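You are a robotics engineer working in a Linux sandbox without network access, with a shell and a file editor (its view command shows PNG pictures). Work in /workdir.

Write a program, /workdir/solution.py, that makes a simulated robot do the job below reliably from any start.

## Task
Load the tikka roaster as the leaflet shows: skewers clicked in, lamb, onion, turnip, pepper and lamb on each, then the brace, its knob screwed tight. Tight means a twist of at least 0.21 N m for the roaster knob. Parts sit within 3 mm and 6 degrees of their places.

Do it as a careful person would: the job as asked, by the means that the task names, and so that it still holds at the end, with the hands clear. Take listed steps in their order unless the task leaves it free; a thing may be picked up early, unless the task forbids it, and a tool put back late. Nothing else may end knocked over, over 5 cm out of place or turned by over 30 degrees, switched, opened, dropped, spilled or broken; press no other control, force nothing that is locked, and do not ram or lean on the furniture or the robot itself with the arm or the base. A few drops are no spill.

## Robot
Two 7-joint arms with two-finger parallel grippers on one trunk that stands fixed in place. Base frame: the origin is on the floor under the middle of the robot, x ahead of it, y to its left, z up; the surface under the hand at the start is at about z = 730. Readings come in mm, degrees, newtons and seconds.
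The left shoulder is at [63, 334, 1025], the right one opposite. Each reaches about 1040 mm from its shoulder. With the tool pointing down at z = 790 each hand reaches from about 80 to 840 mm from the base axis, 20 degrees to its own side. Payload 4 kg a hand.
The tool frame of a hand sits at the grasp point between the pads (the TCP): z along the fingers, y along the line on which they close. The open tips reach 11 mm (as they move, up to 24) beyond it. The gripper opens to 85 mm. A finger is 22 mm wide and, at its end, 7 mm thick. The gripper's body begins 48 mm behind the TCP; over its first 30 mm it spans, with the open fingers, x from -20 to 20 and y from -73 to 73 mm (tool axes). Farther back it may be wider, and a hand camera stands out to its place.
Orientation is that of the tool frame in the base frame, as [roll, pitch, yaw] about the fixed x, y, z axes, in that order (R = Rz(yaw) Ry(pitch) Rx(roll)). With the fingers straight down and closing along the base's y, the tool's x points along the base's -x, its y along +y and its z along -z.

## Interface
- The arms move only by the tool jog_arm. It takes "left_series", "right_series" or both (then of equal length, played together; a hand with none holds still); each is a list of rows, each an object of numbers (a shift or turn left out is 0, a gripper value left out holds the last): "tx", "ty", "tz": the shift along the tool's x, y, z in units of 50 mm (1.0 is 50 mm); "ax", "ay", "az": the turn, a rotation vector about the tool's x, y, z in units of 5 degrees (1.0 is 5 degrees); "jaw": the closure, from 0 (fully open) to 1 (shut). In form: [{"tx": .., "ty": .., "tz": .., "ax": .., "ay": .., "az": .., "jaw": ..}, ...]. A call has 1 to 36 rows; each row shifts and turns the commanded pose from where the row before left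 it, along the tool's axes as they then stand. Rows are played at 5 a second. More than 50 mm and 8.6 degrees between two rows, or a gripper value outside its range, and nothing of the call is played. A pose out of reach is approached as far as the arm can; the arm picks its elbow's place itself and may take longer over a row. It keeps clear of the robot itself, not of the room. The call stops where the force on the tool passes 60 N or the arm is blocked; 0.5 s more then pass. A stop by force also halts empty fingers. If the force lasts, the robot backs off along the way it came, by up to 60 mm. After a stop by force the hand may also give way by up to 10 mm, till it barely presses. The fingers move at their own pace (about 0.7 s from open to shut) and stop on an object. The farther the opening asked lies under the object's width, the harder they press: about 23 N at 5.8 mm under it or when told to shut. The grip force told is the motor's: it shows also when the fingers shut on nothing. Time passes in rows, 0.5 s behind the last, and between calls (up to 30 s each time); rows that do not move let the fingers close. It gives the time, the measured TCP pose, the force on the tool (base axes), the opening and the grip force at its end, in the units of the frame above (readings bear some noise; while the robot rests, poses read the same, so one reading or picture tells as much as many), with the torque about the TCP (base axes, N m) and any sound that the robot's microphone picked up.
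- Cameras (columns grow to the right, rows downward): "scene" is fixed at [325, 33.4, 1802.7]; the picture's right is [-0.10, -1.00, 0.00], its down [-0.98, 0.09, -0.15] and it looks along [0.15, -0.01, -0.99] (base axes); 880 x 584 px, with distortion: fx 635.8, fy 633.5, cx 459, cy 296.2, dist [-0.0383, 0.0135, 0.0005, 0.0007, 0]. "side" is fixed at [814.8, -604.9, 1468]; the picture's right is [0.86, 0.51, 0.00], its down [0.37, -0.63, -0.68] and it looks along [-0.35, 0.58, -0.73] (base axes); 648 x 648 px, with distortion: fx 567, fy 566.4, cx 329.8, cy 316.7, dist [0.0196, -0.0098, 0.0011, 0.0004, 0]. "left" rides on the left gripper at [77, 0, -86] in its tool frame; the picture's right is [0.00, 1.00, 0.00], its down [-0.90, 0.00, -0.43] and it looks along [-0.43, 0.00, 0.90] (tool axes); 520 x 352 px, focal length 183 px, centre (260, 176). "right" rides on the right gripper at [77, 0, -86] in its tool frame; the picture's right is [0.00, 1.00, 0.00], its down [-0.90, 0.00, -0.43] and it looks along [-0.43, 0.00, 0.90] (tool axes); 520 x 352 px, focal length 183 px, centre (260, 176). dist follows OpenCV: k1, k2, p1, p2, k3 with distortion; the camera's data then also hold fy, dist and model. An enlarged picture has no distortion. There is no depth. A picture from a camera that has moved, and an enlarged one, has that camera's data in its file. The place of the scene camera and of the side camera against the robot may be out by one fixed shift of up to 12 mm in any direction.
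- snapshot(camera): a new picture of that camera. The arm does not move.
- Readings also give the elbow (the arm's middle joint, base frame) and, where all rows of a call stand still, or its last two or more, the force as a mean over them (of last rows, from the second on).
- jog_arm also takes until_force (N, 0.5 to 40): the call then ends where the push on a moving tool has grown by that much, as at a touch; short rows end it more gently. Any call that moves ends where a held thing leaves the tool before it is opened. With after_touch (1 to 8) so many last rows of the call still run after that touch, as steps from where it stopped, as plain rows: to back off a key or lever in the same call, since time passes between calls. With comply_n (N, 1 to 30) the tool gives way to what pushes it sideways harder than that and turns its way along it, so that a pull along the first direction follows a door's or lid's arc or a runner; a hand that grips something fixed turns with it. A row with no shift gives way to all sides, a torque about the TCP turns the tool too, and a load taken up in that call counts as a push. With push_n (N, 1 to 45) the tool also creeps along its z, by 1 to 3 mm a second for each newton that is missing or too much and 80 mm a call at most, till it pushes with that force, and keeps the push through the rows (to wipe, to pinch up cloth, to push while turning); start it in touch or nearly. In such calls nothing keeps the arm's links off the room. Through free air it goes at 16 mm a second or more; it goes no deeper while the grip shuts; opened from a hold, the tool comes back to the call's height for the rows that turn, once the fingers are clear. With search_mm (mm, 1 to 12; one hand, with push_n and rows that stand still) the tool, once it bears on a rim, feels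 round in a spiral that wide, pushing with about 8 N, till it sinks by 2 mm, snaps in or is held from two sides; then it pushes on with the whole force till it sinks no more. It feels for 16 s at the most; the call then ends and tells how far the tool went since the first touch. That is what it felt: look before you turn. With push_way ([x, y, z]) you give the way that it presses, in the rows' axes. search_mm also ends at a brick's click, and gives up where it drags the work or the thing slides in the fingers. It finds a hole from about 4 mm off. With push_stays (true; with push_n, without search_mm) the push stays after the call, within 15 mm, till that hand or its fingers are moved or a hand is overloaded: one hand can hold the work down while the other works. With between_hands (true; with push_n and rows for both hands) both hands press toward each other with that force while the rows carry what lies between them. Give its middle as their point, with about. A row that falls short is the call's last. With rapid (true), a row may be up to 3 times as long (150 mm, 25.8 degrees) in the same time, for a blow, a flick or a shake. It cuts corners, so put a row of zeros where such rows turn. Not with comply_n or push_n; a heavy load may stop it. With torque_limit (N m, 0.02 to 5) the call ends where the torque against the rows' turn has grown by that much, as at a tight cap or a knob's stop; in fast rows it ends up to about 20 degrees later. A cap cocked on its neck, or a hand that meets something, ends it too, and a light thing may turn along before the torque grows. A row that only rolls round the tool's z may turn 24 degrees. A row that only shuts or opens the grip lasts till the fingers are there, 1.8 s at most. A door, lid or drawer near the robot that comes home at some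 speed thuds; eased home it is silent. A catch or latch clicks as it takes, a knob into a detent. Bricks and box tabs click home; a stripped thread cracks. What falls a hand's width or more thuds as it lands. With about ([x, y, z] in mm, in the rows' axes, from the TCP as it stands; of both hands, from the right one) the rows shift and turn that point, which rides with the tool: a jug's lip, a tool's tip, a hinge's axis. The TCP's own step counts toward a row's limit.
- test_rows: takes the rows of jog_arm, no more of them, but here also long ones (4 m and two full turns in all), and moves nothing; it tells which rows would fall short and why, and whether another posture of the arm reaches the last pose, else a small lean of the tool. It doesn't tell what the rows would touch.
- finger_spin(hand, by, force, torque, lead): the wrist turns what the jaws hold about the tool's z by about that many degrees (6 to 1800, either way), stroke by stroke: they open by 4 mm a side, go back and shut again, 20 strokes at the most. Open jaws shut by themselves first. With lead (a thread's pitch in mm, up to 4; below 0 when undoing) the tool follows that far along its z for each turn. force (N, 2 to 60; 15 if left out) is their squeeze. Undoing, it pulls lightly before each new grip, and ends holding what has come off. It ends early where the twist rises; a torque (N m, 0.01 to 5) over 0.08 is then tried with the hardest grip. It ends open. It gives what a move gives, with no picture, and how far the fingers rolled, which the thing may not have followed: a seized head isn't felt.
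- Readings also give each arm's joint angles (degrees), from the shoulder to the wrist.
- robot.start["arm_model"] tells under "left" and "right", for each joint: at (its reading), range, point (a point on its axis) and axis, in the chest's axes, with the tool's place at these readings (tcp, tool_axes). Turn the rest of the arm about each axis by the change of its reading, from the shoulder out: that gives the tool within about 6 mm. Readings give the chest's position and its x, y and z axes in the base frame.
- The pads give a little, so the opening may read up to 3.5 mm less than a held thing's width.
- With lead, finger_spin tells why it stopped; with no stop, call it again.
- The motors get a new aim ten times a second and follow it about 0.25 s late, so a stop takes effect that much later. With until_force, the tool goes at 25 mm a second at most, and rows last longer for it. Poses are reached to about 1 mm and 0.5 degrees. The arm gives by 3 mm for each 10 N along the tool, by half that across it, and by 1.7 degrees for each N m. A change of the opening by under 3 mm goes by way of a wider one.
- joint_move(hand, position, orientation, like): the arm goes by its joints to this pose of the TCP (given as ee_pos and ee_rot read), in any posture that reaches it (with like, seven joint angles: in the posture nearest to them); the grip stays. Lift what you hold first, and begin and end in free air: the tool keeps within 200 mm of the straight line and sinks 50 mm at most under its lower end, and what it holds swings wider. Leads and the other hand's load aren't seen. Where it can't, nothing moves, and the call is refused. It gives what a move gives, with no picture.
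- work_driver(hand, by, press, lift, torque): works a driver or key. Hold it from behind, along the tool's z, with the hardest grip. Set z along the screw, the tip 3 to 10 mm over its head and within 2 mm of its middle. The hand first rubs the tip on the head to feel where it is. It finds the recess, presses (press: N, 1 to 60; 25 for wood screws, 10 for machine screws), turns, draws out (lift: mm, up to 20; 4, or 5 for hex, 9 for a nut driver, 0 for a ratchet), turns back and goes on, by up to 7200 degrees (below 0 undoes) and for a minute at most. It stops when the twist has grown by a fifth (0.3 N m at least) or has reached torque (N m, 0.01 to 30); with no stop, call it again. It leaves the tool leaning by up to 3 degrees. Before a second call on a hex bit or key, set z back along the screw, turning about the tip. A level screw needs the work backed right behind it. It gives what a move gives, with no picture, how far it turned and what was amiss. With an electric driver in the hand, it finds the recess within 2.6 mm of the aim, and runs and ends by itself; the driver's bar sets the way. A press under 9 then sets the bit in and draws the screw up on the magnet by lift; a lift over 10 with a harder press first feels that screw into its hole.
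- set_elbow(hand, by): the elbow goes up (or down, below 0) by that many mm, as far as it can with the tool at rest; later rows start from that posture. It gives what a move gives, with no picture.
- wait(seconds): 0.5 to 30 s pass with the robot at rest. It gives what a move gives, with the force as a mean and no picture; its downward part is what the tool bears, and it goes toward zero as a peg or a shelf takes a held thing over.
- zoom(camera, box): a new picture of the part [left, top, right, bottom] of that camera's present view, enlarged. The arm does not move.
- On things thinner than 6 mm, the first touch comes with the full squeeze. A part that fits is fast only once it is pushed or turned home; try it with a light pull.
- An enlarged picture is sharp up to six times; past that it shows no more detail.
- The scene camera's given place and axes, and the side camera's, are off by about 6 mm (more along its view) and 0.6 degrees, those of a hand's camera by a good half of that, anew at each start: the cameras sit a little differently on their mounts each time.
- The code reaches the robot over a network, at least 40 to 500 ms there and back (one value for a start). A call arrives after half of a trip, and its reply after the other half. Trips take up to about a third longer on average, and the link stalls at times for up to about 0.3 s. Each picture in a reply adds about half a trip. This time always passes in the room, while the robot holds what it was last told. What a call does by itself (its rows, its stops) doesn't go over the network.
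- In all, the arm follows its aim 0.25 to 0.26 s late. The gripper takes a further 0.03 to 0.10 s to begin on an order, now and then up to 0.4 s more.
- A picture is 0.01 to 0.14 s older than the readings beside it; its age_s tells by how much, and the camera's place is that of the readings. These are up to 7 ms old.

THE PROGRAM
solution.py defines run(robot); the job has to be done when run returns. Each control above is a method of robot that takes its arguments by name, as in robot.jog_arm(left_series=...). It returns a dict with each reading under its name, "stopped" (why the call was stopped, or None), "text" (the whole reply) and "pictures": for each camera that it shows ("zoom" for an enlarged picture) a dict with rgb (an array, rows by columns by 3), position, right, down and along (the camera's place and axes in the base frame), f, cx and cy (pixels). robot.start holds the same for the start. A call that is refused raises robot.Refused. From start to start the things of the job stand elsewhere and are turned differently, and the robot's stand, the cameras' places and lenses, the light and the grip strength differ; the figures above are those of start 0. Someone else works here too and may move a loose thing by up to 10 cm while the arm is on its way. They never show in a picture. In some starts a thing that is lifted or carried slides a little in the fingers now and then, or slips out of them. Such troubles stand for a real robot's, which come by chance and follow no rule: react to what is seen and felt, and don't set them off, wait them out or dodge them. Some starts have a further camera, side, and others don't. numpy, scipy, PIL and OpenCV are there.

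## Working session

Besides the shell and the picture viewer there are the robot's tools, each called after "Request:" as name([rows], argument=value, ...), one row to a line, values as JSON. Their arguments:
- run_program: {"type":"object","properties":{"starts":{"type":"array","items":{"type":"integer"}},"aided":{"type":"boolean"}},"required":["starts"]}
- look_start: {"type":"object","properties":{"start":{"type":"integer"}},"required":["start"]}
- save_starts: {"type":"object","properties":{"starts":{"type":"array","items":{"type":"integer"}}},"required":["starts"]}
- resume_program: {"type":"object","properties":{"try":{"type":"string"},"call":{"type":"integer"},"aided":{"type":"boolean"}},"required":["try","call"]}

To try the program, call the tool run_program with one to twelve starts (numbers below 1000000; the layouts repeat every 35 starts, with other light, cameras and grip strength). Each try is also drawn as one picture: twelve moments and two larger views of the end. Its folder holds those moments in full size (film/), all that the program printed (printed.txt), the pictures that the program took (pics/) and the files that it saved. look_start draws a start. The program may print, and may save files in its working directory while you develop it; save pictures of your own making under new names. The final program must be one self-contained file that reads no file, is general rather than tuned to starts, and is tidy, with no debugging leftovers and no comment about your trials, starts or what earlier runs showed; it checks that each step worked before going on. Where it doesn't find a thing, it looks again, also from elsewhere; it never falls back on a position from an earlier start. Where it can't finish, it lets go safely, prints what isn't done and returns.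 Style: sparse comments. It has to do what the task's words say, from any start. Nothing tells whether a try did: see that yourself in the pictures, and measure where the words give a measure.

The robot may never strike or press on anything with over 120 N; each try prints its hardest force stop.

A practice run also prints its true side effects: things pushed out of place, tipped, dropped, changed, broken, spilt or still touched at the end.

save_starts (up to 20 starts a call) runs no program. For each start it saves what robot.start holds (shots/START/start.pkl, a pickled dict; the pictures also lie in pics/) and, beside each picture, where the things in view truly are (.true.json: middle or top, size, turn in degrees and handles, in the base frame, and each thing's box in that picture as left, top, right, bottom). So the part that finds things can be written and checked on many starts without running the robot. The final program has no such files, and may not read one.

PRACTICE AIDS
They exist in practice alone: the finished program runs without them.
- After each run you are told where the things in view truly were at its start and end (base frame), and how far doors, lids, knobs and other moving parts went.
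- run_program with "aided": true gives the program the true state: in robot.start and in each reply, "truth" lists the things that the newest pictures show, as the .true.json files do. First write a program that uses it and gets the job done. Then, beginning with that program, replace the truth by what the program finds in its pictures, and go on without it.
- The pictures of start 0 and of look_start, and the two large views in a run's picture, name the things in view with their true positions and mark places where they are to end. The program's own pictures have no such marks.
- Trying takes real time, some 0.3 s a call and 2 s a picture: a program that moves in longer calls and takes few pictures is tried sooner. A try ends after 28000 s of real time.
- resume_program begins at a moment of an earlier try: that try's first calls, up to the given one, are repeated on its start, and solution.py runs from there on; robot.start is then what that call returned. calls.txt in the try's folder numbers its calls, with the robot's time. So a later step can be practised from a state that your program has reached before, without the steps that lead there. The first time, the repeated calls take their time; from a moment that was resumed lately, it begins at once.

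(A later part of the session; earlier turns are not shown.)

```bash
cd /workdir; cat src/d_parts.py
```

```text
def distinct(parts):
    """The surest of the parts that were seen in each place."""
    kept = []
    for part in sorted(parts, key=lambda part: part.doubt):
        kept += [part] * (not any(part.beside(other) for other in kept))
    return kept


BLIND, OWN, BESIDE = "not at all", "with its hand's camera", "with both cameras"


class Part:
    """Something to be fitted. Its z points up once it is in place.
    A hold is a handle, a turn of the hand and a cost; tilts and margins (of the opening) map to costs.
    In the fingers it may slide across z, sink along it or pivot. For each try at fitting it, views tells how
    that is looked at and nudges by how much the aim is shifted."""

    turns, handle, focus = ALL_ROUND, np.zeros(3), np.zeros(3)
    firm, thin, clearance, off_centre, leeway, vagueness = True, False, 1.5, 0, 12, 0
    slides, sinks, pivots, play, clear, views = [0], [0], [0], 1.5, 0.45, [OWN, BLIND, BESIDE]

    def __init__(self, pose, doubt=0.0):
        self.pose, self.doubt = pose, doubt
        self.floors, self.bumps = [TABLE], np.zeros((0, 4))
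        self.gripped = self.held = self.origin = self.lay = None

    @property
    def holds(self):
        return [(self.handle, np.eye(3), 0)]

    @property
    def middle(self):
        return apply(self.pose, self.focus[None])[0]

    @property
    def at(self):
        return self.pose[:3, 3]

    @property
    def hulls(self):
        return box_corners(self.box[None])

    def beside(self, other):
        return norm((self.middle - other.middle)[:2]) < 24

    def fit(self, shots, spread, reaches):
        """Moves the pose onto the pictures' edges; returns the share of the outline that lies on them."""
        def model(x, shot):
            pose = nudged(self.pose, x, self.handle)
            return placed(pose, self.outline(seen_from(pose, shot)))

        x, quality = fit_outline(shots, model, np.zeros(6), spread, reaches)
        self.pose = nudged(self.pose, x, self.handle)
        return quality

    def shows(self, shot):
        """Whether the picture shows the part at its pose."""
        return type(self)(self.pose).fit([shot], [1, 1, 1, 0.5, 0.5, 0.5], [2, 1.5]) > 0.35

    def best_of(self, shots, poses, slack):
        poses = poses.reshape(-1, 4, 4)
        scores = sum(edge_score([shot], self.outline(seen_from(self.pose, shot)), poses, slack) for shot in shots)
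        self.pose = poses[scores.argmax()]

    def span(self, held):
        """The width between the fingers."""
        return self.width

    def shaken(self, tool, pivots, slides, sinks):
        """The poses of a held part that has moved so between the fingers."""
        closing = self.gripped[1, :3]
        pivoted = frame(self.handle, rotation(np.outer(pivots, closing))) @ frame(-self.handle)
        return tool @ self.gripped @ pivoted @ frame(np.outer(slides, np.cross(closing, UP)) - np.outer(sinks, UP))

    def follow(self, tool, shots):
        """Finds how a part sits in the hand; only a clear picture counts, and only a slide by more than its play."""
        self.pose = start = tool @ self.gripped
        self.best_of(shots, self.shaken(tool, *np.meshgrid(self.pivots, self.slides, self.sinks)), 0.6)
        if self.fit(shots, self.looseness, [2, 1.5, 1.2]) > self.clear:
            self.held = inverse(tool) @ self.pose if norm((self.pose - start)[:3, 3]) > self.play else self.gripped
        self.pose = tool @ self.held


class Skewer(Part):
    kind, width, radius, handle = "skewer", 4.8, 90, 98 * UP
    tilts, margins = {4: 0.15, 12: 0, 20: 0.1, 30: 0.6, 65: 1.5}, {15: 0}
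    views, leeway, nudges = [BLIND, BESIDE], 42, [0, 0, 0, 2, -2, 4, -4]
    box = np.array([[-10, -10, -26], [10, 10, ROD]])
    hulls = box_corners(np.array([[[-11, -11, -15], [11, 11, 1]], [[-3, -3, 0], [3, 3, ROD]]]))
    body = np.vstack([column(0 * UP, (ROD - 2.5) * UP, 2.5), balls(-7 * UP, 11)])

    @staticmethod
    def rod(foot, top, eye):
        return np.vstack([flanks(foot, top - 13 * UP, [2.5], 14, eye),
                          flanks(top - 11 * UP, top - 2 * UP, [2.3, 1.0], 3, eye)])

    def outline(self, eye):
        return np.vstack([circle(-1 * UP, 10, 36), self.rod(8 * UP, ROD * UP, eye)])

    def side_outline(self, eye):
        return np.vstack([self.rod(8 * UP, ROD * UP, eye), turned([[10, -13.4, 0], [3, -28.4, -13.4]], eye)])

    def follow(self, tool, shots):
        """The fingers hide a skewer from their own camera, so only the last picture, from beside, is used."""
        def rate(x, slack):
            return edge_score(shots[-1:], model, self.shaken(tool, *x.T), slack)

        model = self.side_outline(seen_from(tool @ self.held, shots[-1]))
        moves = np.array(list(product(np.arange(-20, 20, 0.7), range(-12, 13, 3), range(-24, 25, 2))))
        best = moves[rate(moves, 1.2).argmax()]
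        best += climb(lambda x: rate(best + x, 0.5), [1, 2, 1.5])
        if rate(best, 0.5) > 0.5:
            self.held = inverse(tool) @ self.shaken(tool, *best)[0]
        self.pose = tool @ self.held

    @classmethod
    def search(cls, scene, shots, centre, reach):
        stand, score = find_stand(shots, centre, reach)
        if score < 0.5:
            return []
        scene.stand = stand
        holes = stand @ frame(np.outer([-50, 0, 50], [0, 1, 0]) + 13.7 * UP)
        wood = [np.nan_to_num(colour_share("wood", shots, grid(hole[:3, 3], 5, 1)), nan=1).mean() for hole in holes]
        return [cls(hole) for hole, share in zip(holes, wood) if share < 0.5]

    def locate(self, scene, shots):
        self.pose = frame(self.at)
        self.best_of(shots, shifted(self.pose, grid(np.zeros(3), 7, 1)), 1.5)
        self.best_of(shots, frame(self.at, rotation(grid(np.zeros(3), 5, 0.4).reshape(-1, 3))), 1.0)
        quality = self.fit(shots, [3, 3, 0.3, 1.5, 1.5, 0.01], [3, 2, 1.5, 1])
        self.origin = None if scene.roaster.holds(self.at) else self.pose
        return quality > 0.35 and self.shows(shots[-1])


def brace_plan():
    end, hole = SOCKETS[0], [1, 1, 1, -1, -1, -1, 1]
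    arm = np.vstack([line([45, 6, 0], [17, 6, 0], 10), line([17, -6, 0], [45, -6, 0], 10), circle(end, 4, 10) * hole,
                     np.delete(circle(end, 11, 24), range(10, 15), 0), circle(np.zeros(3), 16, 36)[3:10]])
    return np.vstack([circle(np.zeros(3), 4.5, 12) * hole] + [placed(frame(R=R @ spin(2, 180)), arm) for R in THIRDS])


class Brace(Part):
    kind, width, radius, handle, thin = "brace", 11.8, 75, np.array([-31.0, 0, -2]), True
    turns, tilts, margins = THIRDS, {0: 0.15, 12: 0, 24: 0.3, 40: 1}, {14: 0}
    slides, pivots, play, looseness = np.arange(-7, 8), np.arange(-16, 17, 2), 0.3, [2, 0.7, 1, 1, 3, 2]
    nudges = [0, 0, 0, 1.2, -1.2, 0, 2.5, -2.5]
    plan, box = brace_plan(), np.array([[-67, -67, -4], [67, 67, 0]])
    hulls = apply(frame(R=THIRDS)[:, None], box_corners(np.array([[[-68, -12, -4], [14, 12, 0]]])))[:, 0]
    body = np.vstack([column(-4 * UP, -1.1 * end - 4 * UP, 6) for end in SOCKETS])

    def outline(self, eye):
        return silhouette(self.plan, 4, eye)

    @classmethod
    def search(cls, scene, shots, centre, reach):
        points = grid(centre + 22.4 * UP, reach, 2)
        puck = spread_over(colour_share("wood", shots, points), disc(15))
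        pose, score = match_flat(shots, cls.plan, points, np.arange(0, 120, 4), np.minimum(2 * puck, 0.5) - 0.5)[0]
        return [cls(pose)] if score > 0.4 and scene.puck is None else []

    def locate(self, scene, shots):
        turned = self.pose @ frame(R=spin(2, np.arange(-6, 7, 3)))
        self.best_of(shots, shifted(turned[:, None, None], grid(np.zeros(3), 6, 1.5)), 1.5)
        quality = self.fit(shots, [4, 4, 2, 0.3, 0.3, 3], [3, 2, 1.5, 1])
        self.floors = [self.at[2] - 4 - self.clearance]
        return quality > 0.35 and self.shows(shots[-1])


class FallenSkewer(Skewer):
    """Its profile tells, along the axis, the half width that should show there and how much that counts."""

    thin, vagueness, focus, radius, views = True, 7, 55 * UP, 100, [BESIDE]
    turns, tilts = spin(2, np.arange(0, 360, 10)), {-60: 2, -45: 1.5, 30: 0.6, 45: 0.3, 55: 0, 65: 0, 78: 0.5, 90: 1}
    holds = [(height * UP, np.eye(3), cost) for height, cost in ((45, 0), (30, 0.3), (70, 0.2), (95, 0.5), (115, 1))]
    profile = np.array([(z, 2.5, 1) for z in range(8, 122, 8)] + [(z, 1.5, np.sign(ROD - z)) for z in range(124, 146, 4)]
                       + [(z, 10, 1.5) for z in (-2, -5, -8, -11)] + [(z, 3, np.sign(z + 30)) for z in (-22, -36)])
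    outline = Skewer.side_outline

    @classmethod
    def likeness(cls, shots, poses):
        (z, half, weight), along = cls.profile.T, poses[..., None, :3, 2]
        values = np.array([ridge(shot, apply(poses, np.outer(z, UP)), along, half) for shot in shots])
        score = np.nansum(values, 0) / np.maximum(np.isfinite(values).sum(0), 1.3) @ weight / over(weight, 0).sum()
        height = poses[..., 2, 3] - TABLE
        return score * ((height > 5) & (height < 70) & (height + ROD * poses[..., 2, 2] > -8))

    @classmethod
    def search(cls, scene, shots, centre, reach):
        ends = bars_in_space(shots)
        ends = ends[(np.abs(ends.mean(1) - centre)[:, :2] < reach).all(1)]
        along = unit(ends[:, 1:] - ends[:, :1])
        seen = [ridge(shot, np.linspace(ends[:, 0], ends[:, 1], 5, axis=1), along, 2.5) for shot in shots]
        ends = ends[np.argsort(-np.nan_to_num(np.nanmean(seen, (0, 2))))[:80]]
        ends = np.r_[ends, ends[:, ::-1]]
        poses = aimed(ends.mean(1), ends[:, 1] - ends[:, 0])[:, None] @ frame(np.outer(np.arange(-130, 0, 4), UP))
        scores = cls.likeness(shots, poses)
        poses = poses[np.arange(len(poses)), scores.argmax(1)]
        found = [cls(aimed(at[:3], at[3:])) for at, _ in
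                 peaks(scores.max(1), np.c_[poses[:, :3, 3], poses[:, :3, 2]], 0.25, 15)[:8]]
        found = [part for part in found if part.settle(showing(shots, part.middle, 2))]
        return [Skewer(part.pose, part.doubt) if lean(part.pose) < 7 else part for part in distinct(found)]

    def settle(self, shots):
        """Moves the pose onto the bar and then onto its edges; returns whether rod and collar both show."""
        def poses(x):
            return nudged(self.pose, x, self.focus)

        def rate(x, slack, part=slice(None)):
            return np.mean([edge_score([shot], self.outline(seen_from(self.pose, shot))[part], poses(x), slack)
                            for shot in shots], 0)

        if not shots:
            return False
        self.pose = poses(climb(lambda x: self.likeness(shots, poses(x)), [3, 3, 4, 3, 3, 0]))
        for slack in (1.0, 0.45):
            self.pose = poses(climb(lambda x: rate(x, slack), slack * np.array([2, 2, 4, 2, 2, 0])))
        self.doubt = 2 - rate(np.zeros(6), 0.45, slice(34)) - rate(np.zeros(6), 0.45, slice(34, None))
        return self.doubt < 0.6

    def locate(self, scene, shots):
        for shot in shots:
            scene.mask(shot)
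        found = [part for part in self.search(scene, shots, self.middle, 100) if part.beside(self)]
        found += [self] * self.settle(shots)
        if found:
            self.pose = min(found, key=lambda part: part.doubt).pose
        return bool(found)


class FallenBrace(Brace):
    vagueness, play, clear, pivots = 7, 0.5, 0.5, np.arange(-16, 16, 0.5)
    tilts, rises = {-20: 1, **Brace.tilts}, np.array(list(product(range(-16, 33, 4), repeat=3)))

    @classmethod
    def match(cls, shot, shots, points, turns):
        """Matches the outline flat in one picture, then sets each arm at the height on which all pictures agree."""
        steel = np.vstack(-np.linspace(0.2, 0.8, 7)[:, None, None] * SOCKETS)
        for pose, score in match_flat([shot], cls.plan, points, turns)[:2]:
            views = [view for view in shots if np.isfinite(view.colours(apply(pose, cls.plan[:, :3]))).mean() > 0.5]
            if score > 0.3 and len(views) > 1:
                part = cls(pose)
                ends = shot.on_level(shot.project(apply(pose, SOCKETS)), pose[2, 3] + cls.rises[..., None])
                part.best_of(views, rigid(SOCKETS, ends), 1.5)
                part.doubt = 1.5 * (1 - part.fit(views, [3] * 6, [3, 2, 1.5]))
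                part.doubt += np.nanmean(colour_share("board", views, apply(part.pose, steel)))
                if part.doubt < 0.9 and part.at[2] > TABLE - 8:
                    yield part

    @classmethod
    def search(cls, scene, shots, centre, reach):
        found = []
        for shot, level in product(shots, (12, STUD)):
            points = grid(centre + level * UP, reach, 2)
            rows, columns = np.nonzero(np.isfinite(views_of([shot], points, 1.3)[0, ..., 0]))
            if len(rows) > 3000:
                found += cls.match(shot, shots, points[min(rows):max(rows), min(columns):max(columns)], range(0, 120, 4))
        return distinct(found)

    def locate(self, scene, shots):
        turns = bearing(self.pose[:3, 0]) + np.arange(-14, 15, 1)
        found = [part for part in self.match(shots[-1], shots, grid(self.at, 100, 1.25), turns) if part.beside(self)]
        fits = [(part.fit(shots, [3] * 6, [3, 2, 1.5, 1]), part.pose) for part in [self, *found]]
        quality, self.pose = max(fits, key=lambda fit: fit[0])
        return quality > 0.35 and self.shows(shots[-1])


class Knob(Part):
    """A fluted head on a hub; on a flat floor it stands on either end or on its rim."""

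    kind, width, radius, handle, off_centre, vagueness = "knob", 31.4, 35, 3 * UP, 4.5, 2
    tilts = {0: 0, 12: 0, 25: 0.2, 40: 0.5, 52: 0.9, 65: 1.5, -52: 2.5, -125: 2, -135: 2, 145: 2.5, 90: 4, 180: 5}
    margins, nudges = {18: 0, 9: 0.5}, [0, 0, 0, 1.5, -1.5]
    slides, pivots, looseness = np.arange(-7, 7, 0.5), np.arange(-16, 17, 4), [2, 0.5, 2, 0.1, 3, 0.01]
    shape, box, body = [[15.2, -2, 10], [8.7, -10, -2]], np.array([[-16, -16, -10], [16, 16, 10]]), balls(0 * UP, 17)
    hulls = np.vstack([circle(z * UP, radius + 0.6, 24)[:, :3] for radius, *ends in shape for z in ends])[None]
    lies = np.array([spin(2, heading) @ spin(1, tilt) for tilt in range(0, 181, 18)
                     for heading in np.arange(0, 360, (10 if tilt == 90 else 18) / max(np.sin(np.radians(tilt)), 0.05))])

    def outline(self, eye):
        bore = circle(-10 * UP, 4.3, 12, -1) * (1 if eye[2] < -0.4 * norm(eye) else np.nan)
        return np.vstack([turned(self.shape, eye), bore])

    @classmethod
    def search(cls, scene, shots, centre, reach):
        """Dark spots on the counter; failing those, spots in the dish with edges that run all ways."""
        points = grid(centre + 14 * UP, reach, 2)
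        light = np.nanmean(views_of(shots, points, 1.3), (0, -1))
        light = np.where(np.isfinite(light), mean_over(light, disc(4), 0.1), np.nan)
        ring = [np.roll(light, at, (0, 1)) for at in circle(np.zeros(3), 14, 8)[:, :2].round().astype(int)]
        contrast = np.sort(np.nan_to_num(ring - light), 0)[3]
        dark = np.minimum(contrast, 1) * spread_over(colour_share("black", shots, points, 1.3), disc(7))
        dark[norm(points - scene.roaster.at, axis=-1) < 108] = 0

        dish, texture = grid(scene.roaster.at + 18 * UP, 100, 1), []
        for shot in shots:
            edges = np.where(coloured("black", views_of([shot], dish, 1)[0]), flat_edges(shot, dish), np.nan)
            strength, *direction = (spread_over(part, disc(14)) for part in (np.abs(edges), edges.real, edges.imag))
            texture.append(np.where(np.isfinite(edges), strength - np.hypot(*direction), np.nan))
        texture = np.nansum(texture, 0) / np.maximum(np.isfinite(texture).sum(0), 2)
        texture[norm(dish - scene.roaster.at, axis=-1) > 86] = 0

        knobs = []
        for at, score in peaks(dark, points, 0.4, 40)[:3] + peaks(texture, dish, 0.3, 30)[:3]:
            knob, views = cls(frame(at)), showing(shots, at)
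            if knob.locate(scene, views) and knob.doubt < (0.45 if len(views) < 2 else 0.6):
                knobs.append(knob)
            elif score > 0.8:
                knobs.append(cls(frame(at), 0.5))
            if knobs and score > 0.8:
                break
        return knobs

    def likeness(self, shots, poses, slack):
        """Rates poses that are turned alike by the silhouette and, where that faces the eye, by the dark bore."""
        scores = []
        for shot in shots:
            eye = seen_from(poses[len(poses) // 2], shot)
            light = shot.colours(apply(poses, np.vstack([-10 * UP, circle(-10 * UP, 6.6, 8)[:, :3]]))).mean(-1)
            bore = np.nan_to_num(np.tanh((np.sort(light[:, 1:])[:, 1] - light[:, 0]) / 0.2) - 0.3)
            rim = edge_score([shot], turned(self.shape, eye), poses, slack)
            scores.append(rim + 0.3 * (eye[2] < -0.4 * norm(eye)) * bore)
        return np.mean(scores, 0)

    def locate(self, scene, shots):
        if not shots:
            return False
        in_dish = scene.roaster.holds(self.at)
        board = np.nanmean(colour_share("board", shots, circle(np.r_[self.at[:2], BOARD], 26, 36)[:, :3]))
        self.floors = [TABLE + DISH] if in_dish else [TABLE] * int(not board > 0.7) + [BOARD] * int(board > 0.3)
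        spots = (grid(self.at * [1, 1, 0], 10, 2)[..., None, :] + np.outer(self.floors, UP)).reshape(-1, 3)
        found = []
        for R in self.lies:
            if in_dish or lean(R).round() % 90 == 0:
                poses = frame(spots - (self.hulls @ R[2]).min() * UP, R)
                poses = shifted(poses[self.likeness(shots, poses, 1.2).argmax()], grid(0 * UP, 1.5, 0.75).reshape(-1, 3))
                scores = self.likeness(shots, poses, 0.5) + 0.04 * (lean(R) < 1)
                found.append((scores.max(), poses[scores.argmax()]))
        score, self.pose = max(found, key=lambda pair: pair[0])
        quality = self.fit(shots, [2, 2, 1] + [8 if in_dish else 0.01] * 2 + [0.01], [2, 1.5])
        self.doubt = 1 - min(score, quality)
        return score > 0.55 and quality > 0.4 and self.shows(shots[-1])

    def shows(self, shot):
        return np.nanmean(colour_share("black", [shot], grid(self.at, 7, 1))) > 0.7


class Piece(Part):
    """Food: a box with round corners and edges, pierced along z."""

    firm, radius, off_centre, margins = False, 45, 6, {16: 0, 8: 0.5}
    turns = np.array([spin(0, flip) @ spin(2, turn) for flip in (0, 180) for turn in range(0, 360, 90)])
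    tilts = {-30: 1.8, -15: 1.2, 0: 0.3, 12: 0.1, 22: 0, 30: 0, 40: 0.2, 50: 0.5, 60: 0.8, 70: 1.1, 90: 1.5}
    holds = [(np.zeros(3), spin(2, skew), (skew != 0) * (1.5 + abs(skew) / 60)) for skew in (0, -15, 15, -30, 30, 45)]
    holds.append((np.zeros(3), spin(0, 90), 1))
    slides, looseness = np.arange(-9, 9, 0.5), [1, 1, 0.5, 2, 2, 3]
    views, nudges = [OWN, BLIND, OWN], [0, 0, 2.5, -2.5]

    def __init__(self, pose, doubt=0.0):
        super().__init__(pose, doubt)
        half = np.array([self.width + 2, self.width + 2, self.height]) / 2
        self.box = np.array([-half, half])
        self.body = balls(grid(np.zeros(3), half[0] - half[2], half[0] - half[2]), half[2])

    @classmethod
    def search(cls, scene, shots, centre, reach):
        points = grid(centre + 14 * UP, reach, 2)
        share = colour_share(cls.kind, shots, points, 1.3)
        found = []
        for at, score in peaks(mean_over(share, disc(8)) - mean_over(share, disc(17, 13)), points, 0.3, 30):
            piece = cls(frame(at))
            miss = piece.measure(showing(shots, at))
            piece.pose[:3, 3], piece.doubt = at, 1 - score + miss / 4
            if piece.doubt < 1.4:
                piece.settle(scene, shots)
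                found.append(piece)
        return found

    def own(self, view, away):
        return coloured(self.kind, view)

    def signs(self, shot):
        """The planes from the eye that graze the piece, as normals, and the ray to its hole if one shows."""
        scale, uv = shot.scale(self.at), shot.project(self.at)
        cells = grid(np.zeros(3), 40, 0.5)[..., :2]
        view = sample(shot.log, uv + cells * scale)
        away = norm(cells, axis=-1)
        mask = (spread_over(self.own(view, away) & (away < 34), disc(5)) > 0.45).astype(np.uint8)
        labels = cv2.connectedComponents(mask)[1]
        votes = np.bincount(labels[(away < 15) & (mask > 0)], minlength=2)
        if votes.max() < 400:
            return np.zeros((0, 3)), None
        hull = cv2.convexHull(np.argwhere(np.isin(labels, np.flatnonzero(votes > 150)))[:, ::-1].astype(np.int32))
        corners = hull[:, 0, ::-1]
        outward = spin(2, np.arange(0, 360, 12))[:, :2, 0]
        extreme = corners[(corners @ outward.T).argmax(0)]
        at = uv + (cells[tuple(extreme.T)] + 0.25 * outward) * scale
        clear = np.isfinite(sample(shot.log, at + 2.5 * scale * outward)[:, 0])
        normals = unit(np.cross(shot.rays(at + outward[:, ::-1] * [-1, 1]), shot.rays(at)))

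        inside = cv2.fillConvexPoly(np.zeros(mask.shape, np.uint8), hull, 1)
        light = np.where(inside, view[..., 1 if self.kind == "pepper" else 0], np.nan)
        dark = mean_over(light, disc(15, 10), 0.1) - spread_over(light, disc(6))
        dark[spread_over(inside, disc(13)) < 0.93] = 0
        peak = np.unravel_index(dark.argmax(), dark.shape)
        return normals[clear], shot.rays(uv + cells[peak] * scale) if dark[peak] > 0.25 else None

    def extent(self, directions):
        """How far the piece reaches in these directions of its own frame."""
        half_width, half_height, corners = self.shape
        across = half_width * norm(directions[..., :2], corners, axis=-1)
        return (across ** 1.25 + np.abs(half_height * directions[..., 2]) ** 1.25) ** 0.8

    def span(self, held):
        return self.width + 2 * (self.extent(held[..., 1, :3]) - self.shape[0])

    def outline(self, eye):
        toward = unit(eye)
        around = rotation(np.outer(np.linspace(0, 360, 49), toward)) @ unit(np.cross(toward, [0.3, 1, 0]))
        normals = unit(around + np.outer(self.extent(around), toward) / norm(eye))[:, None]
        rim = (self.extent(normals + 0.02 * np.eye(3)) - self.extent(normals - 0.02 * np.eye(3))) / 0.04
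        length = np.r_[0, np.cumsum(norm(np.cross(np.diff(rim, axis=0), toward), axis=1))]
        rim = np.transpose([np.interp(np.linspace(0, length[-1], 49), length, values) for values in rim.T])
        edge = outline((rim[1:] + rim[:-1]) / 2, unit(np.diff(rim, axis=0)))
        return np.vstack([edge, circle((self.height / 2 - 2.5) * UP, 3.6, 12)])

    def measure(self, shots):
        """Fits the pose to the outlines and the hole; returns how far the outlines miss it, in mm."""
        signs = [(shot.eye, *self.signs(shot)) for shot in shots]
        signs = [sign for sign in signs if len(sign[1]) >= 12]
        if not signs:
            return np.inf
        normals = np.vstack([planes for _, planes, _ in signs])
        offsets = np.concatenate([planes @ eye for eye, planes, _ in signs])

        def misses(R, centre):
            found = [centre @ normals.T + self.extent(normals @ R) - offsets]
            for eye, _, hole in signs:
                facing = (R[..., 2] * unit(eye - centre)).sum(-1, keepdims=True)
                if hole is None:
                    found += [6 * over(np.abs(facing), 0.5)] * 2
                else:
                    mouth = np.sign(facing) * np.clip((np.sqrt(over(1, facing ** 2)) - 0.08) / 0.22, 0, 1)
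                    found += [np.cross(hole, centre + mouth * (self.height / 2 - 2) * R[..., 2] - eye)] * 2
            return np.concatenate(found, -1)

        turns = np.concatenate([spin(2, heading) @ spin(1, tilt) @ spin(2, np.arange(0, 90, 10) - heading)
                                for tilt in range(0, 91, 15) for heading in range(0, 360, 15)])
        weak, usual = np.diag([0.01, 0.01, 0.3]), np.r_[self.at[:2], TABLE + 14]
        centres = (offsets - self.extent(normals @ turns)) @ normals + usual @ weak
        centres = centres @ inverse(normals.T @ normals + weak)
        best = np.log1p(misses(turns, centres) ** 2).sum(-1).argmin()
        fit = least_squares(lambda x: np.r_[misses(rotation(x[3:]) @ turns[best], x[:3]), (x[:3] - usual) / [40, 40, 14]],
                            np.r_[centres[best], 0, 0, 0], loss="cauchy", f_scale=0.8, x_scale=[1, 1, 1, 4, 4, 4])
        R = rotation(fit.x[3:]) @ turns[best]
        self.pose = frame(fit.x[:3], R if R[2, 2] > 0 else R @ spin(0, 180))
        return np.percentile(np.abs(fit.fun[:len(normals)]), 75)

    def settle(self, scene, shots):
        """Sets the piece square on what it lies on, unless it leans on something."""
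        foot = np.r_[self.at[:2], BOARD - 4]
        ring = np.vstack([circle(foot, radius, 48)[:, :3] for radius in (29, 34)])
        other = max(1 - np.nanmean(colour_share(self.kind, shots, ring)), 0.1)
        bare, board = (np.nanmean(colour_share(name, shots, ring)) / other for name in ("bare", "board"))
        even = max(bare, board) > 0.95
        nearest = np.abs(self.pose[2, :3]).argmax()
        upward = self.pose[:3, nearest] * np.sign(self.pose[2, nearest])
        askew = np.degrees(np.arccos(min(upward[2], 1)))
        level = self.at[2] - (self.height if nearest == 2 else self.width + 1) / 2
        floor = BOARD if (board > bare if even else level > BOARD - 4 and board > 0.15) else TABLE
        self.floors = [TABLE, BOARD]
        if scene.roaster.holds(self.at):
            floor, even, self.floors = TABLE + DISH, False, [TABLE + DISH]
        if even or askew < 17 and abs(level - floor) < 4.5 or askew < 25 and floor == BOARD and level > BOARD - 0.5:
            R = rotation(askew * unit(np.cross(upward, UP))) @ self.pose[:3, :3]
            self.pose = frame(self.at + (floor - level) * UP, R)
            self.floors = [other for other in self.floors if other >= floor]

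    def shows(self, shot):
        ring = np.vstack([circle((self.height / 2 - 1) * UP, radius, 24)[:, :3] for radius in (13, 15)])
        return np.nanmean(colour_share(self.kind, [shot], apply(self.pose, ring))) > 0.45

    def locate(self, scene, shots):
        seen = self.at
        for shot in shots:
            scene.mask(shot)
        if len(self.signs(shots[-1])[0]) < 12 or self.measure(shots) > 1.5 or norm(self.at - seen) > 30:
            return False
        self.settle(scene, shots)
        if not scene.roaster.holds(self.at):
            self.bumps = surroundings(shots, self)
        return True


class Lamb(Piece):
    kind, width, height, shape, pinch = "lamb", 33.0, 26.0, (16.8, 13.4, 1.49), 4.5

    def own(self, view, away):
        """Its sheen can have the red board's colour, which counts only where no board is near."""
        if coloured("board", view)[away > 28].mean() > 0.02:
            return coloured("lamb", view)
        return view[..., 0] - view[..., 1] > 0.32


class Onion(Piece):
    kind, width, height, shape, pinch = "onion", 34.0, 16.0, (17.4, 8.3, 1.27), 2.9


class Turnip(Piece):
    kind, width, height, shape, pinch = "turnip", 30.3, 21.0, (15.6, 10.8, 1.22), 3.0


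class Pepper(Piece):
    kind, width, height, shape, pinch = "pepper", 35.0, 15.0, (17.7, 7.8, 1.33), 3.8


FOODS = [Lamb, Onion, Turnip, Pepper]
LAYERS = [*FOODS, Lamb]
FALLEN = {Skewer: FallenSkewer, Brace: FallenBrace}


def surroundings(shots, piece):
    """Balls for the boards and for whatever else stands round a piece, from their colours."""
    points = grid(np.r_[piece.at[:2], BOARD - 3], 90, 2)
    bare, board = (colour_share(name, shots, points) for name in ("bare", "board"))
    food = spread_over(sum(colour_share(kind.kind, shots, points) for kind in FOODS) > 0.6, disc(5)) > 0.6
    free = (spread_over(food, disc(4)) > 0.02) | np.isnan(bare)
    core = (spread_over((board > 0) | free, disc(7)) > 0.93) & (spread_over(board > 0, disc(7)) > 0.3)
    flat = spread_over(core, disc(8)) > 0.01
    other = spread_over((bare == 0) & ~flat & ~free, disc(1.5)) > 0.85
    near = (norm(points - piece.at, axis=-1) < 75) & (np.indices(flat.shape) % 2 == 0).all(0)
    return np.vstack([balls(points[near & flat & (board > 0.6)], 3)]
                     + [balls(points[near & other] + height * UP, 3) for height in (3, 15, 27)])
```

```bash
cd /workdir; cat src/e_scene.py src/f_arm.py
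```

```text
class Roaster:
    """The dish with its post; stacks holds None for an empty socket, else the pieces on that skewer."""

    def __init__(self):
        self.pose, self.stacks, self.knob = None, [None] * 3, None
        self.braced = self.tight = False

    @property
    def at(self):
        return self.pose[:3, 3]

    def holds(self, point):
        return norm((point - self.at)[:2]) < 88

    def top(self, slot):
        return COLLAR + sum(piece.height for piece in self.stacks[slot])

    def lacking(self):
        """The kinds of the parts still to be fitted, in their order."""
        kinds = [Skewer] * self.stacks.count(None)
        kinds += [kind for layer, kind in enumerate(LAYERS) for stack in self.stacks if len(stack or []) <= layer]
        return kinds + [Brace] * (not self.braced) + [Knob] * (not self.tight)

    def add(self, part, seat):
        slot = norm(SOCKETS - seat[:3, 3], axis=1).argmin()
        if isinstance(part, Skewer):
            self.stacks[slot] = []
        elif isinstance(part, Piece):
            self.stacks[slot].append(part)
        elif isinstance(part, Brace):
            self.braced = True
        else:
            self.knob = part

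    def fittings(self, eye):
        """The outline of what shows how the roaster is turned."""
        if self.braced:
            return silhouette(placed(self.brace_seats()[0], Brace.plan), 4, eye)
        lines = []
        for slot, socket in enumerate(SOCKETS):
            if self.stacks[slot] is None:
                lines += [circle(socket + BOSS * UP, 4.4, 12, 1), circle(socket + BOSS * UP, 8.85, 16, -1)]
            else:
                lines.append(Skewer.rod(socket + (self.top(slot) + 8) * UP, socket + (COLLAR + ROD) * UP, eye))
            if self.stacks[slot] == []:
                lines.append(circle(socket + (COLLAR - 1) * UP, 10, 20))
        return np.vstack(lines)

    def outline(self, eye):
        lines = [circle(RIM * UP, 96, 72, 1), circle(RIM * UP, 92, 48, 1), circle(STUD * UP, 3, 16),
                 flanks((SHOULDER + 5) * UP, (STUD - 3) * UP, [4], 4, eye), self.fittings(eye)]
        if not self.braced:
            lines += [circle(SHOULDER * UP, 7, 20), flanks(100 * UP, (SHOULDER - 4) * UP, [7.3], 12, eye)]
        return np.vstack(lines)

    def hulls(self):
        """What stands up from the dish, as convex bodies."""
        posts = [(np.zeros(3), 8, 12, STUD)]
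        for slot, stack in enumerate(self.stacks):
            if stack is not None:
                posts += [(SOCKETS[slot], 3, COLLAR, COLLAR + ROD), (SOCKETS[slot], 11, DISH, COLLAR)]
            if stack:
                posts.append((SOCKETS[slot], 22, COLLAR, self.top(slot)))
        hulls = [np.vstack([circle(at + z * UP, radius, 8)[:, :3] for z in heights]) for at, radius, *heights in posts]
        if self.braced:
            hulls += list(apply(self.brace_seats()[0], Brace.hulls))
        return [apply(self.pose, hull) for hull in hulls]

    def body(self):
        parts = [balls(circle(z * UP, 93, 100)[:, :3], 3) for z in (8, RIM - 3)]
        parts += [column(12 * UP, (SHOULDER - 5) * UP, 7.3), column(SHOULDER * UP, (STUD - 4) * UP, 4),
                  balls(SOCKETS + 10 * UP, 10)]
        for slot, socket in enumerate(SOCKETS):
            if self.stacks[slot] is not None:
                parts.append(placed_balls(frame(socket + COLLAR * UP), Skewer.body))
            if self.stacks[slot]:
                parts += [column(edge + (COLLAR + 8) * UP, edge + (self.top(slot) - 8) * UP, 8, 8)
                          for edge in circle(socket, 12, 8)[:, :3]]
        if self.braced:
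            parts.append(placed_balls(self.brace_seats()[0], Brace.body))
        return placed_balls(self.pose, np.vstack(parts))

    def fit(self, shots, reaches, rim_only=False):
        def moved(x):
            return self.pose @ frame([x[0], x[1], 0], spin(2, x[2]))

        def model(x, shot):
            return placed(moved(x), self.outline(seen_from(moved(x), shot))[:72 if rim_only else None])

        x, quality = fit_outline(shots, model, np.zeros(3), [6, 6, 3], reaches)
        self.pose = moved(x)
        return quality

    def refit(self, shot, reaches):
        """Corrects the pose by a picture; returns False, and leaves it, unless that shows the roaster close to it."""
        before = self.pose
        if self.fit([shot], reaches) > 0.35 and norm((self.pose - before)[:3, 3]) < 5:
            return True
        self.pose = before
        return False

    def find(self, shots):
        """Looks for the black dish anywhere on the counter."""
        points = grid(COUNTER + RIM * UP, COUNTER_REACH, 4)
        black = colour_share("black", shots, points)
        found = peaks(mean_over(black, disc(23, 18)) - mean_over(black, disc(29, 26)), points, 0.45, 150)
        if found:
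            self.pose = frame(found[0][0] - RIM * UP, np.eye(3) if self.pose is None else self.pose[:3, :3])
            self.fit(shots, [10, 6, 3], rim_only=True)
        return bool(found)

    def find_turn(self, shots, slack, margin=0.0):
        """Turns the roaster to where its fittings show, if they show there better by a margin; returns whether."""
        poses = self.pose @ frame(R=spin(2, np.arange(-60, 60, 0.5).reshape(8, 30)))
        scores = np.mean([[edge_score([shot], self.fittings(seen_from(some[15], shot)), some, slack) for some in poses]
                          for shot in shots], 0).ravel()
        better = scores.max() > scores[len(scores) // 2] + margin
        if better:
            self.pose = poses.reshape(-1, 4, 4)[scores.argmax()]
        return better

    def calibrate(self, camera, shots):
        """Fits the roaster's pose and the camera's mount together; returns whether they fit well."""
        def model(x, shot, count=None):
            camera.mount = nudged(MOUNT, x[4:])
            self.pose = pose @ frame(x[:3], spin(2, x[3]))
            return placed(self.pose, self.outline(seen_from(self.pose, shot))[:count])

        pose = self.pose
        x = fit_outline(shots, lambda x, shot: model(x, shot, 72), np.zeros(10), [10, 10, 1, 0.1, 4, 4, 4, 0.4, 0.4, 0.4],
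                        [12, 6, 3])[0]
        model(x, shots[0])
        self.find_turn(shots, 2)
        pose, x[:4] = self.pose, 0
        pose[2, 3] = TABLE
        x, quality = fit_outline(shots, model, x, [5, 5, 0.3, 3, 5, 5, 5, 1, 1, 1], [6, 4, 3, 2, 1, 0.8])
        model(x, shots[0])
        self.pose[2, 3] = TABLE
        camera.calibrated = quality > 0.5
        if not camera.calibrated:
            camera.mount = MOUNT
        return camera.calibrated

    @staticmethod
    def brace_seats():
        return frame((SHOULDER + 4) * UP, THIRDS @ spin(2, 180))

    def goal(self, part):
        """Where this part may go next."""
        if isinstance(part, Brace):
            return Goal(self, self.brace_seats(), STUD - SHOULDER, 5)
        if isinstance(part, Knob):
            return Goal(self, frame((STUD + 4) * UP, ALL_ROUND), 6, 0)
        layers = [-1 if stack is None else len(stack) for stack in self.stacks]
        slots = np.flatnonzero(np.array(layers) == min(layers))
        if isinstance(part, Skewer):
            height, rise, slack = COLLAR, 13, 0
        else:
            height, rise = self.top(slots[0]) + part.height / 2, COLLAR + ROD - self.top(slots[0])
            slack = rise - 24
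        seats = frame(SOCKETS[slots, None] + height * UP, ALL_ROUND).reshape(-1, 4, 4)
        return Goal(self, seats, rise, slack)


class Goal:
    """Seats in a base's frame. A part enters rise above its seat and may be let go slack above it."""

    def __init__(self, base, seats, rise, slack):
        self.base, self.seats, self.rise, self.slack = base, seats, rise, slack
        self.costs = np.zeros(len(seats))

    def shun(self, seat):
        self.costs += 2 * (norm(self.seats - seat, axis=(1, 2)) < 0.8)


class Scene:
    def __init__(self, wall):
        self.roaster, self.wall = Roaster(), wall
        self.parts, self.misses = [], []
        self.leaflet = self.stand = self.puck = self.bare = None

    def furniture(self):
        """The leaflet's wedge: its face and its two sides."""
        if self.leaflet is None:
            return np.zeros((0, 4))
        edges = np.linspace(LEAFLET[:2], LEAFLET[:1:-1], 26)
        face = balls(np.linspace(edges[:, 0], edges[:, 1], 36), 5)
        sides = [column(top * [1, 1, 0], top, 5, 14) for top in edges[::2].reshape(-1, 3)]
        return placed_balls(self.leaflet, np.vstack([face, *sides]) * [1, 0.985, 1, 1] + [3, 0, -2, 0])

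    def obstacles(self, skip=None):
        found = [self.furniture(), self.roaster.body()]
        found += [placed_balls(part.pose, part.body) for part in self.parts if part is not skip]
        if self.stand is not None:
            found.append(placed_balls(self.stand, balls(grid(-8 * UP, (18, 72), 9), 8)))
        pucks = [part.pose for part in self.parts if isinstance(part, Brace) and part is not skip]
        found += [placed_balls(pose, PUCK) for pose in (pucks if self.puck is None else [self.puck])]
        return np.vstack(found)

    def wall_gap(self, points):
        return (self.wall[:3, 3] - points) @ self.wall[:3, 1]

    def mask(self, shot, loaded=True):
        """Blanks out the leaflet's drawings and, if asked, what is loaded on the roaster."""
        shot.hide([apply(self.leaflet, LEAFLET), *(self.roaster.hulls() if loaded else [])])

    def find_roaster(self, shots):
        """Looks for the roaster afresh; returns whether it was found."""
        roaster, before = self.roaster, self.roaster.pose
        for shot in shots:
            self.mask(shot, loaded=False)
        if roaster.find(shots):
            roaster.find_turn(shots, 2)
            if roaster.fit(shots, [4, 2.5, 1.5]) > 0.35:
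                return True
        roaster.pose = before
        return False

    def missed(self, part):
        """The grips that went wrong on such a part in this place."""
        return [grip for other, grip in self.misses if type(other) is type(part) and other.beside(part)]

    def doubt(self, part):
        return part.doubt + 0.25 * len(self.missed(part))

    def search(self, kind, shots, centre=COUNTER, reach=COUNTER_REACH):
        centre = np.r_[centre[:2], TABLE]
        for shot in shots:
            self.mask(shot, loaded=kind is not Brace)
        found = kind.search(self, shots, centre, reach)
        sure = [part for part in found if not self.missed(part)]
        if kind in FALLEN and len(sure) < self.roaster.lacking().count(kind):
            for shot, part in product(shots, sure):
                shot.hide(apply(part.pose, part.hulls))
            fallen = FALLEN[kind].search(self, shots, centre, reach)
            found = fallen + [part for part in found if not any(part.beside(other) for other in fallen)]
        return [part for part in found if self.wall_gap(part.middle) > 8]

    def resting_places(self, part):
        """Where a part can be put down: its stand, or bare places within easy reach; upright, on its side or as it lay."""
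        if part.origin is not None:
            return [Goal(Part(part.origin), frame(R=part.turns), 30, 0)]
        points, bare = self.bare
        nearest = cKDTree(self.obstacles(part)[:, :2]).query(points[..., :2])[0]
        score = np.minimum(nearest, 110) - 0.15 * norm(points[..., :2] - [450, 30], axis=-1)
        score -= 400 * (1 - spread_over(bare, disc(10)))
        ways = [(np.eye(3), 100 * isinstance(part, Skewer)), (part.lay, 4)]
        if isinstance(part, (Piece, Knob)):
            ways += [(spin(0, 90) @ turn, 2) for turn in part.turns if turn[2, 2] > 0]
        seats = frame(R=np.concatenate([ALL_ROUND @ turn for turn, _ in ways])) @ frame(-part.focus)
        seats = shifted(seats, -np.outer(apply(seats, part.hulls.reshape(-1, 3))[..., 2].min(-1), UP))
        goals = []
        for spot, value in peaks(score, points, score.max() - 45, 110)[:3]:
            goals.append(Goal(Part(frame(spot)), seats, 20, 0))
            goals[-1].costs += np.repeat([cost for _, cost in ways], len(ALL_ROUND)) + (score.max() - value) / 30
        return goals


AXES = ("tx", "ty", "tz", "ax", "ay", "az")
OPEN = 85.2


def turn_between(a, b):
    return Rotation.from_matrix(a[:3, :3].T @ b[:3, :3]).as_rotvec(degrees=True)


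class Arm:
    def __init__(self, robot, readings, name):
        self.robot, self.readings, self.name = robot, readings, name
        self.side = 1 if name == "left" else -1
        self.kinematics = Kinematics(self.side, readings["chest position"])
        self.camera = Camera()
        self.rest = frame([350, 320 if name == "left" else -380, TABLE + 280], down(0, 0))
        self.parked = apply(self.rest, np.array([[0, 0, 0], [0, 0, -150], [0, 0, -310], [-150, 0, -370]]))
        self.load, self.way_out, self.heard = None, [], ""

    def call(self, control, **arguments):
        reply = getattr(self.robot, control)(**arguments)
        self.readings.update(reply)
        self.heard += " ".join(line for line in reply["text"].splitlines() if line.startswith("heard"))
        return reply

    def reading(self, name):
        return np.array(self.readings[f"{self.name}_{name}"], float)

    @property
    def tool(self):
        return frame(self.reading("ee_pos"), Rotation.from_euler("xyz", self.reading("ee_rot"), degrees=True).as_matrix())

    @property
    def joints(self):
        return self.reading("joint angles")

    @property
    def opening(self):
        return float(self.reading("grip_width"))

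    @property
    def squeeze(self):
        return float(self.reading("finger_force"))

    @property
    def holding(self):
        return self.squeeze > 1.8 and self.opening > 2

    @property
    def resting(self):
        return norm(self.tool - self.rest) < 15

    def play(self, rows, **options):
        """Plays rows; returns whether they ran to their end."""
        for first in range(0, len(rows), 36):
            stopped = self.call("jog_arm", **{self.name + "_series": rows[first:first + 36]}, **options)["stopped"]
            self.check_load()
            if stopped:
                return False
        return True

    def check_load(self):
        if self.load:
            self.load.pose = self.tool @ self.load.held
            if not self.holding:
                raise Setback(f"the {self.load.kind} left the fingers")

    def jog(self, *legs, opening=None, **options):
        """Moves in straight lines; each leg is a pose and the millimetres to a row. What could roll off goes slowly."""
        rows, at, most = [], self.tool, 20 if self.load and self.load.firm else 45
        for target, step in legs:
            shift, turn = (target[:3, 3] - at[:3, 3]) @ at[:3, :3], turn_between(at, target)
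            count = int(max(norm(shift) / min(step, most), norm(turn) / 7)) + 1
            for i in range(count):
                along = shift @ rotation(turn * i / count)
                rows.append(dict(zip(AXES, (np.r_[along / 50, turn / 5] / count).tolist())))
            at = target
        if opening is not None:
            rows[0]["jaw"] = 1 - opening / OPEN
        return self.play(rows + [{}], **options)

    def distance_to(self, target):
        return norm((self.tool - target)[:3, 3])

    def move(self, *legs, opening=None):
        target = legs[-1][0]
        arrived = self.jog(*legs, opening=opening)
        if arrived and self.distance_to(target) > 6:
            arrived = self.jog((target, 12))
        if not arrived or self.distance_to(target) > 12:
            raise Setback(f"the {self.name} hand didn't get where it was sent")

    def align(self, target):
        for _ in range(3):
            if self.distance_to(target) > 0.6 or norm(turn_between(self.tool, target)) > 0.6:
                self.move((target, 8))

    def swing(self, target, posture):
        angles = Rotation.from_matrix(target[:3, :3]).as_euler("xyz", degrees=True)
        reply = self.call("joint_move", hand=self.name, position=target[:3, 3].tolist(),
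                          orientation=angles.tolist(), like=posture.tolist())
        self.check_load()
        if reply["stopped"] or self.distance_to(target) > 12:
            raise Setback(f"the {self.name} arm was stopped on its way")
        self.play([{}])

    def glide(self, postures):
        """Follows the way that the joints would take through these postures, at a jog's pace."""
        way = [np.linspace(a, b, int(np.abs(b - a).max() / 10) + 2)[1:] for a, b in zip([self.joints, *postures], postures)]
        self.jog(*[(tool, 45) for tool in self.kinematics.forward(np.vstack(way))[2]])

    def set_opening(self, *widths):
        self.play([{"jaw": 1 - float(np.clip(width / OPEN, 0, 1))} for width in widths] + [{}])

    def grasp(self, part):
        """Shuts on a part; food is squeezed only as hard as it bears."""
        held = inverse(self.tool) @ part.pose
        span = part.span(held)
        least = min(span, part.width)
        if part.firm:
            self.set_opening(0)
        else:
            asked = span - part.pinch
            self.set_opening(span + 3, asked)
            for _ in range(4):
                if 8 < self.squeeze < 21 or asked < least - 7:
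                    break
                asked += -3.1 if self.squeeze < 2.5 else (self.squeeze - 14) / 5.5
                self.set_opening(asked)
        if self.squeeze < 5 or not least - 4 < self.opening < span + 5:
            raise Setback(f"the fingers missed the {part.kind}")
        held[1, 3] -= apply(held, part.handle[None])[0, 1]
        self.load, part.gripped, part.held = part, held, held

    def release(self, margin):
        opening, self.load = max(self.opening, self.load.width, 11) + margin, None
        self.set_opening(opening)

    def look(self, point=None, radius=None, box=None):
        """A picture of the hand's camera: all of it, a box, or what lies within a radius of a point."""
        if point is not None:
            q = apply(inverse(self.tool @ self.camera.mount), point[None])[0]
            half = np.clip(radius * FOCAL * norm(q) / q[2] ** 2, 29.5, PICTURE[1] / 2) * PICTURE / PICTURE[1]
            middle = np.clip(q[:2] / q[2] * FOCAL + PICTURE / 2, half, PICTURE - half)
            box = np.r_[middle - half, middle + half].round().astype(int).tolist()
        if box is None:
            picture = self.call("snapshot", camera=self.name)["pictures"][self.name]
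        else:
            picture = self.call("zoom", camera=self.name, box=box)["pictures"]["zoom"]
        return Shot(picture, self.camera, self.tool, self.opening)

    def look_past_load(self, *where):
        shot = self.look(*where)
        if self.load:
            shot.hide(apply(self.load.pose, self.load.hulls))
        return shot
```

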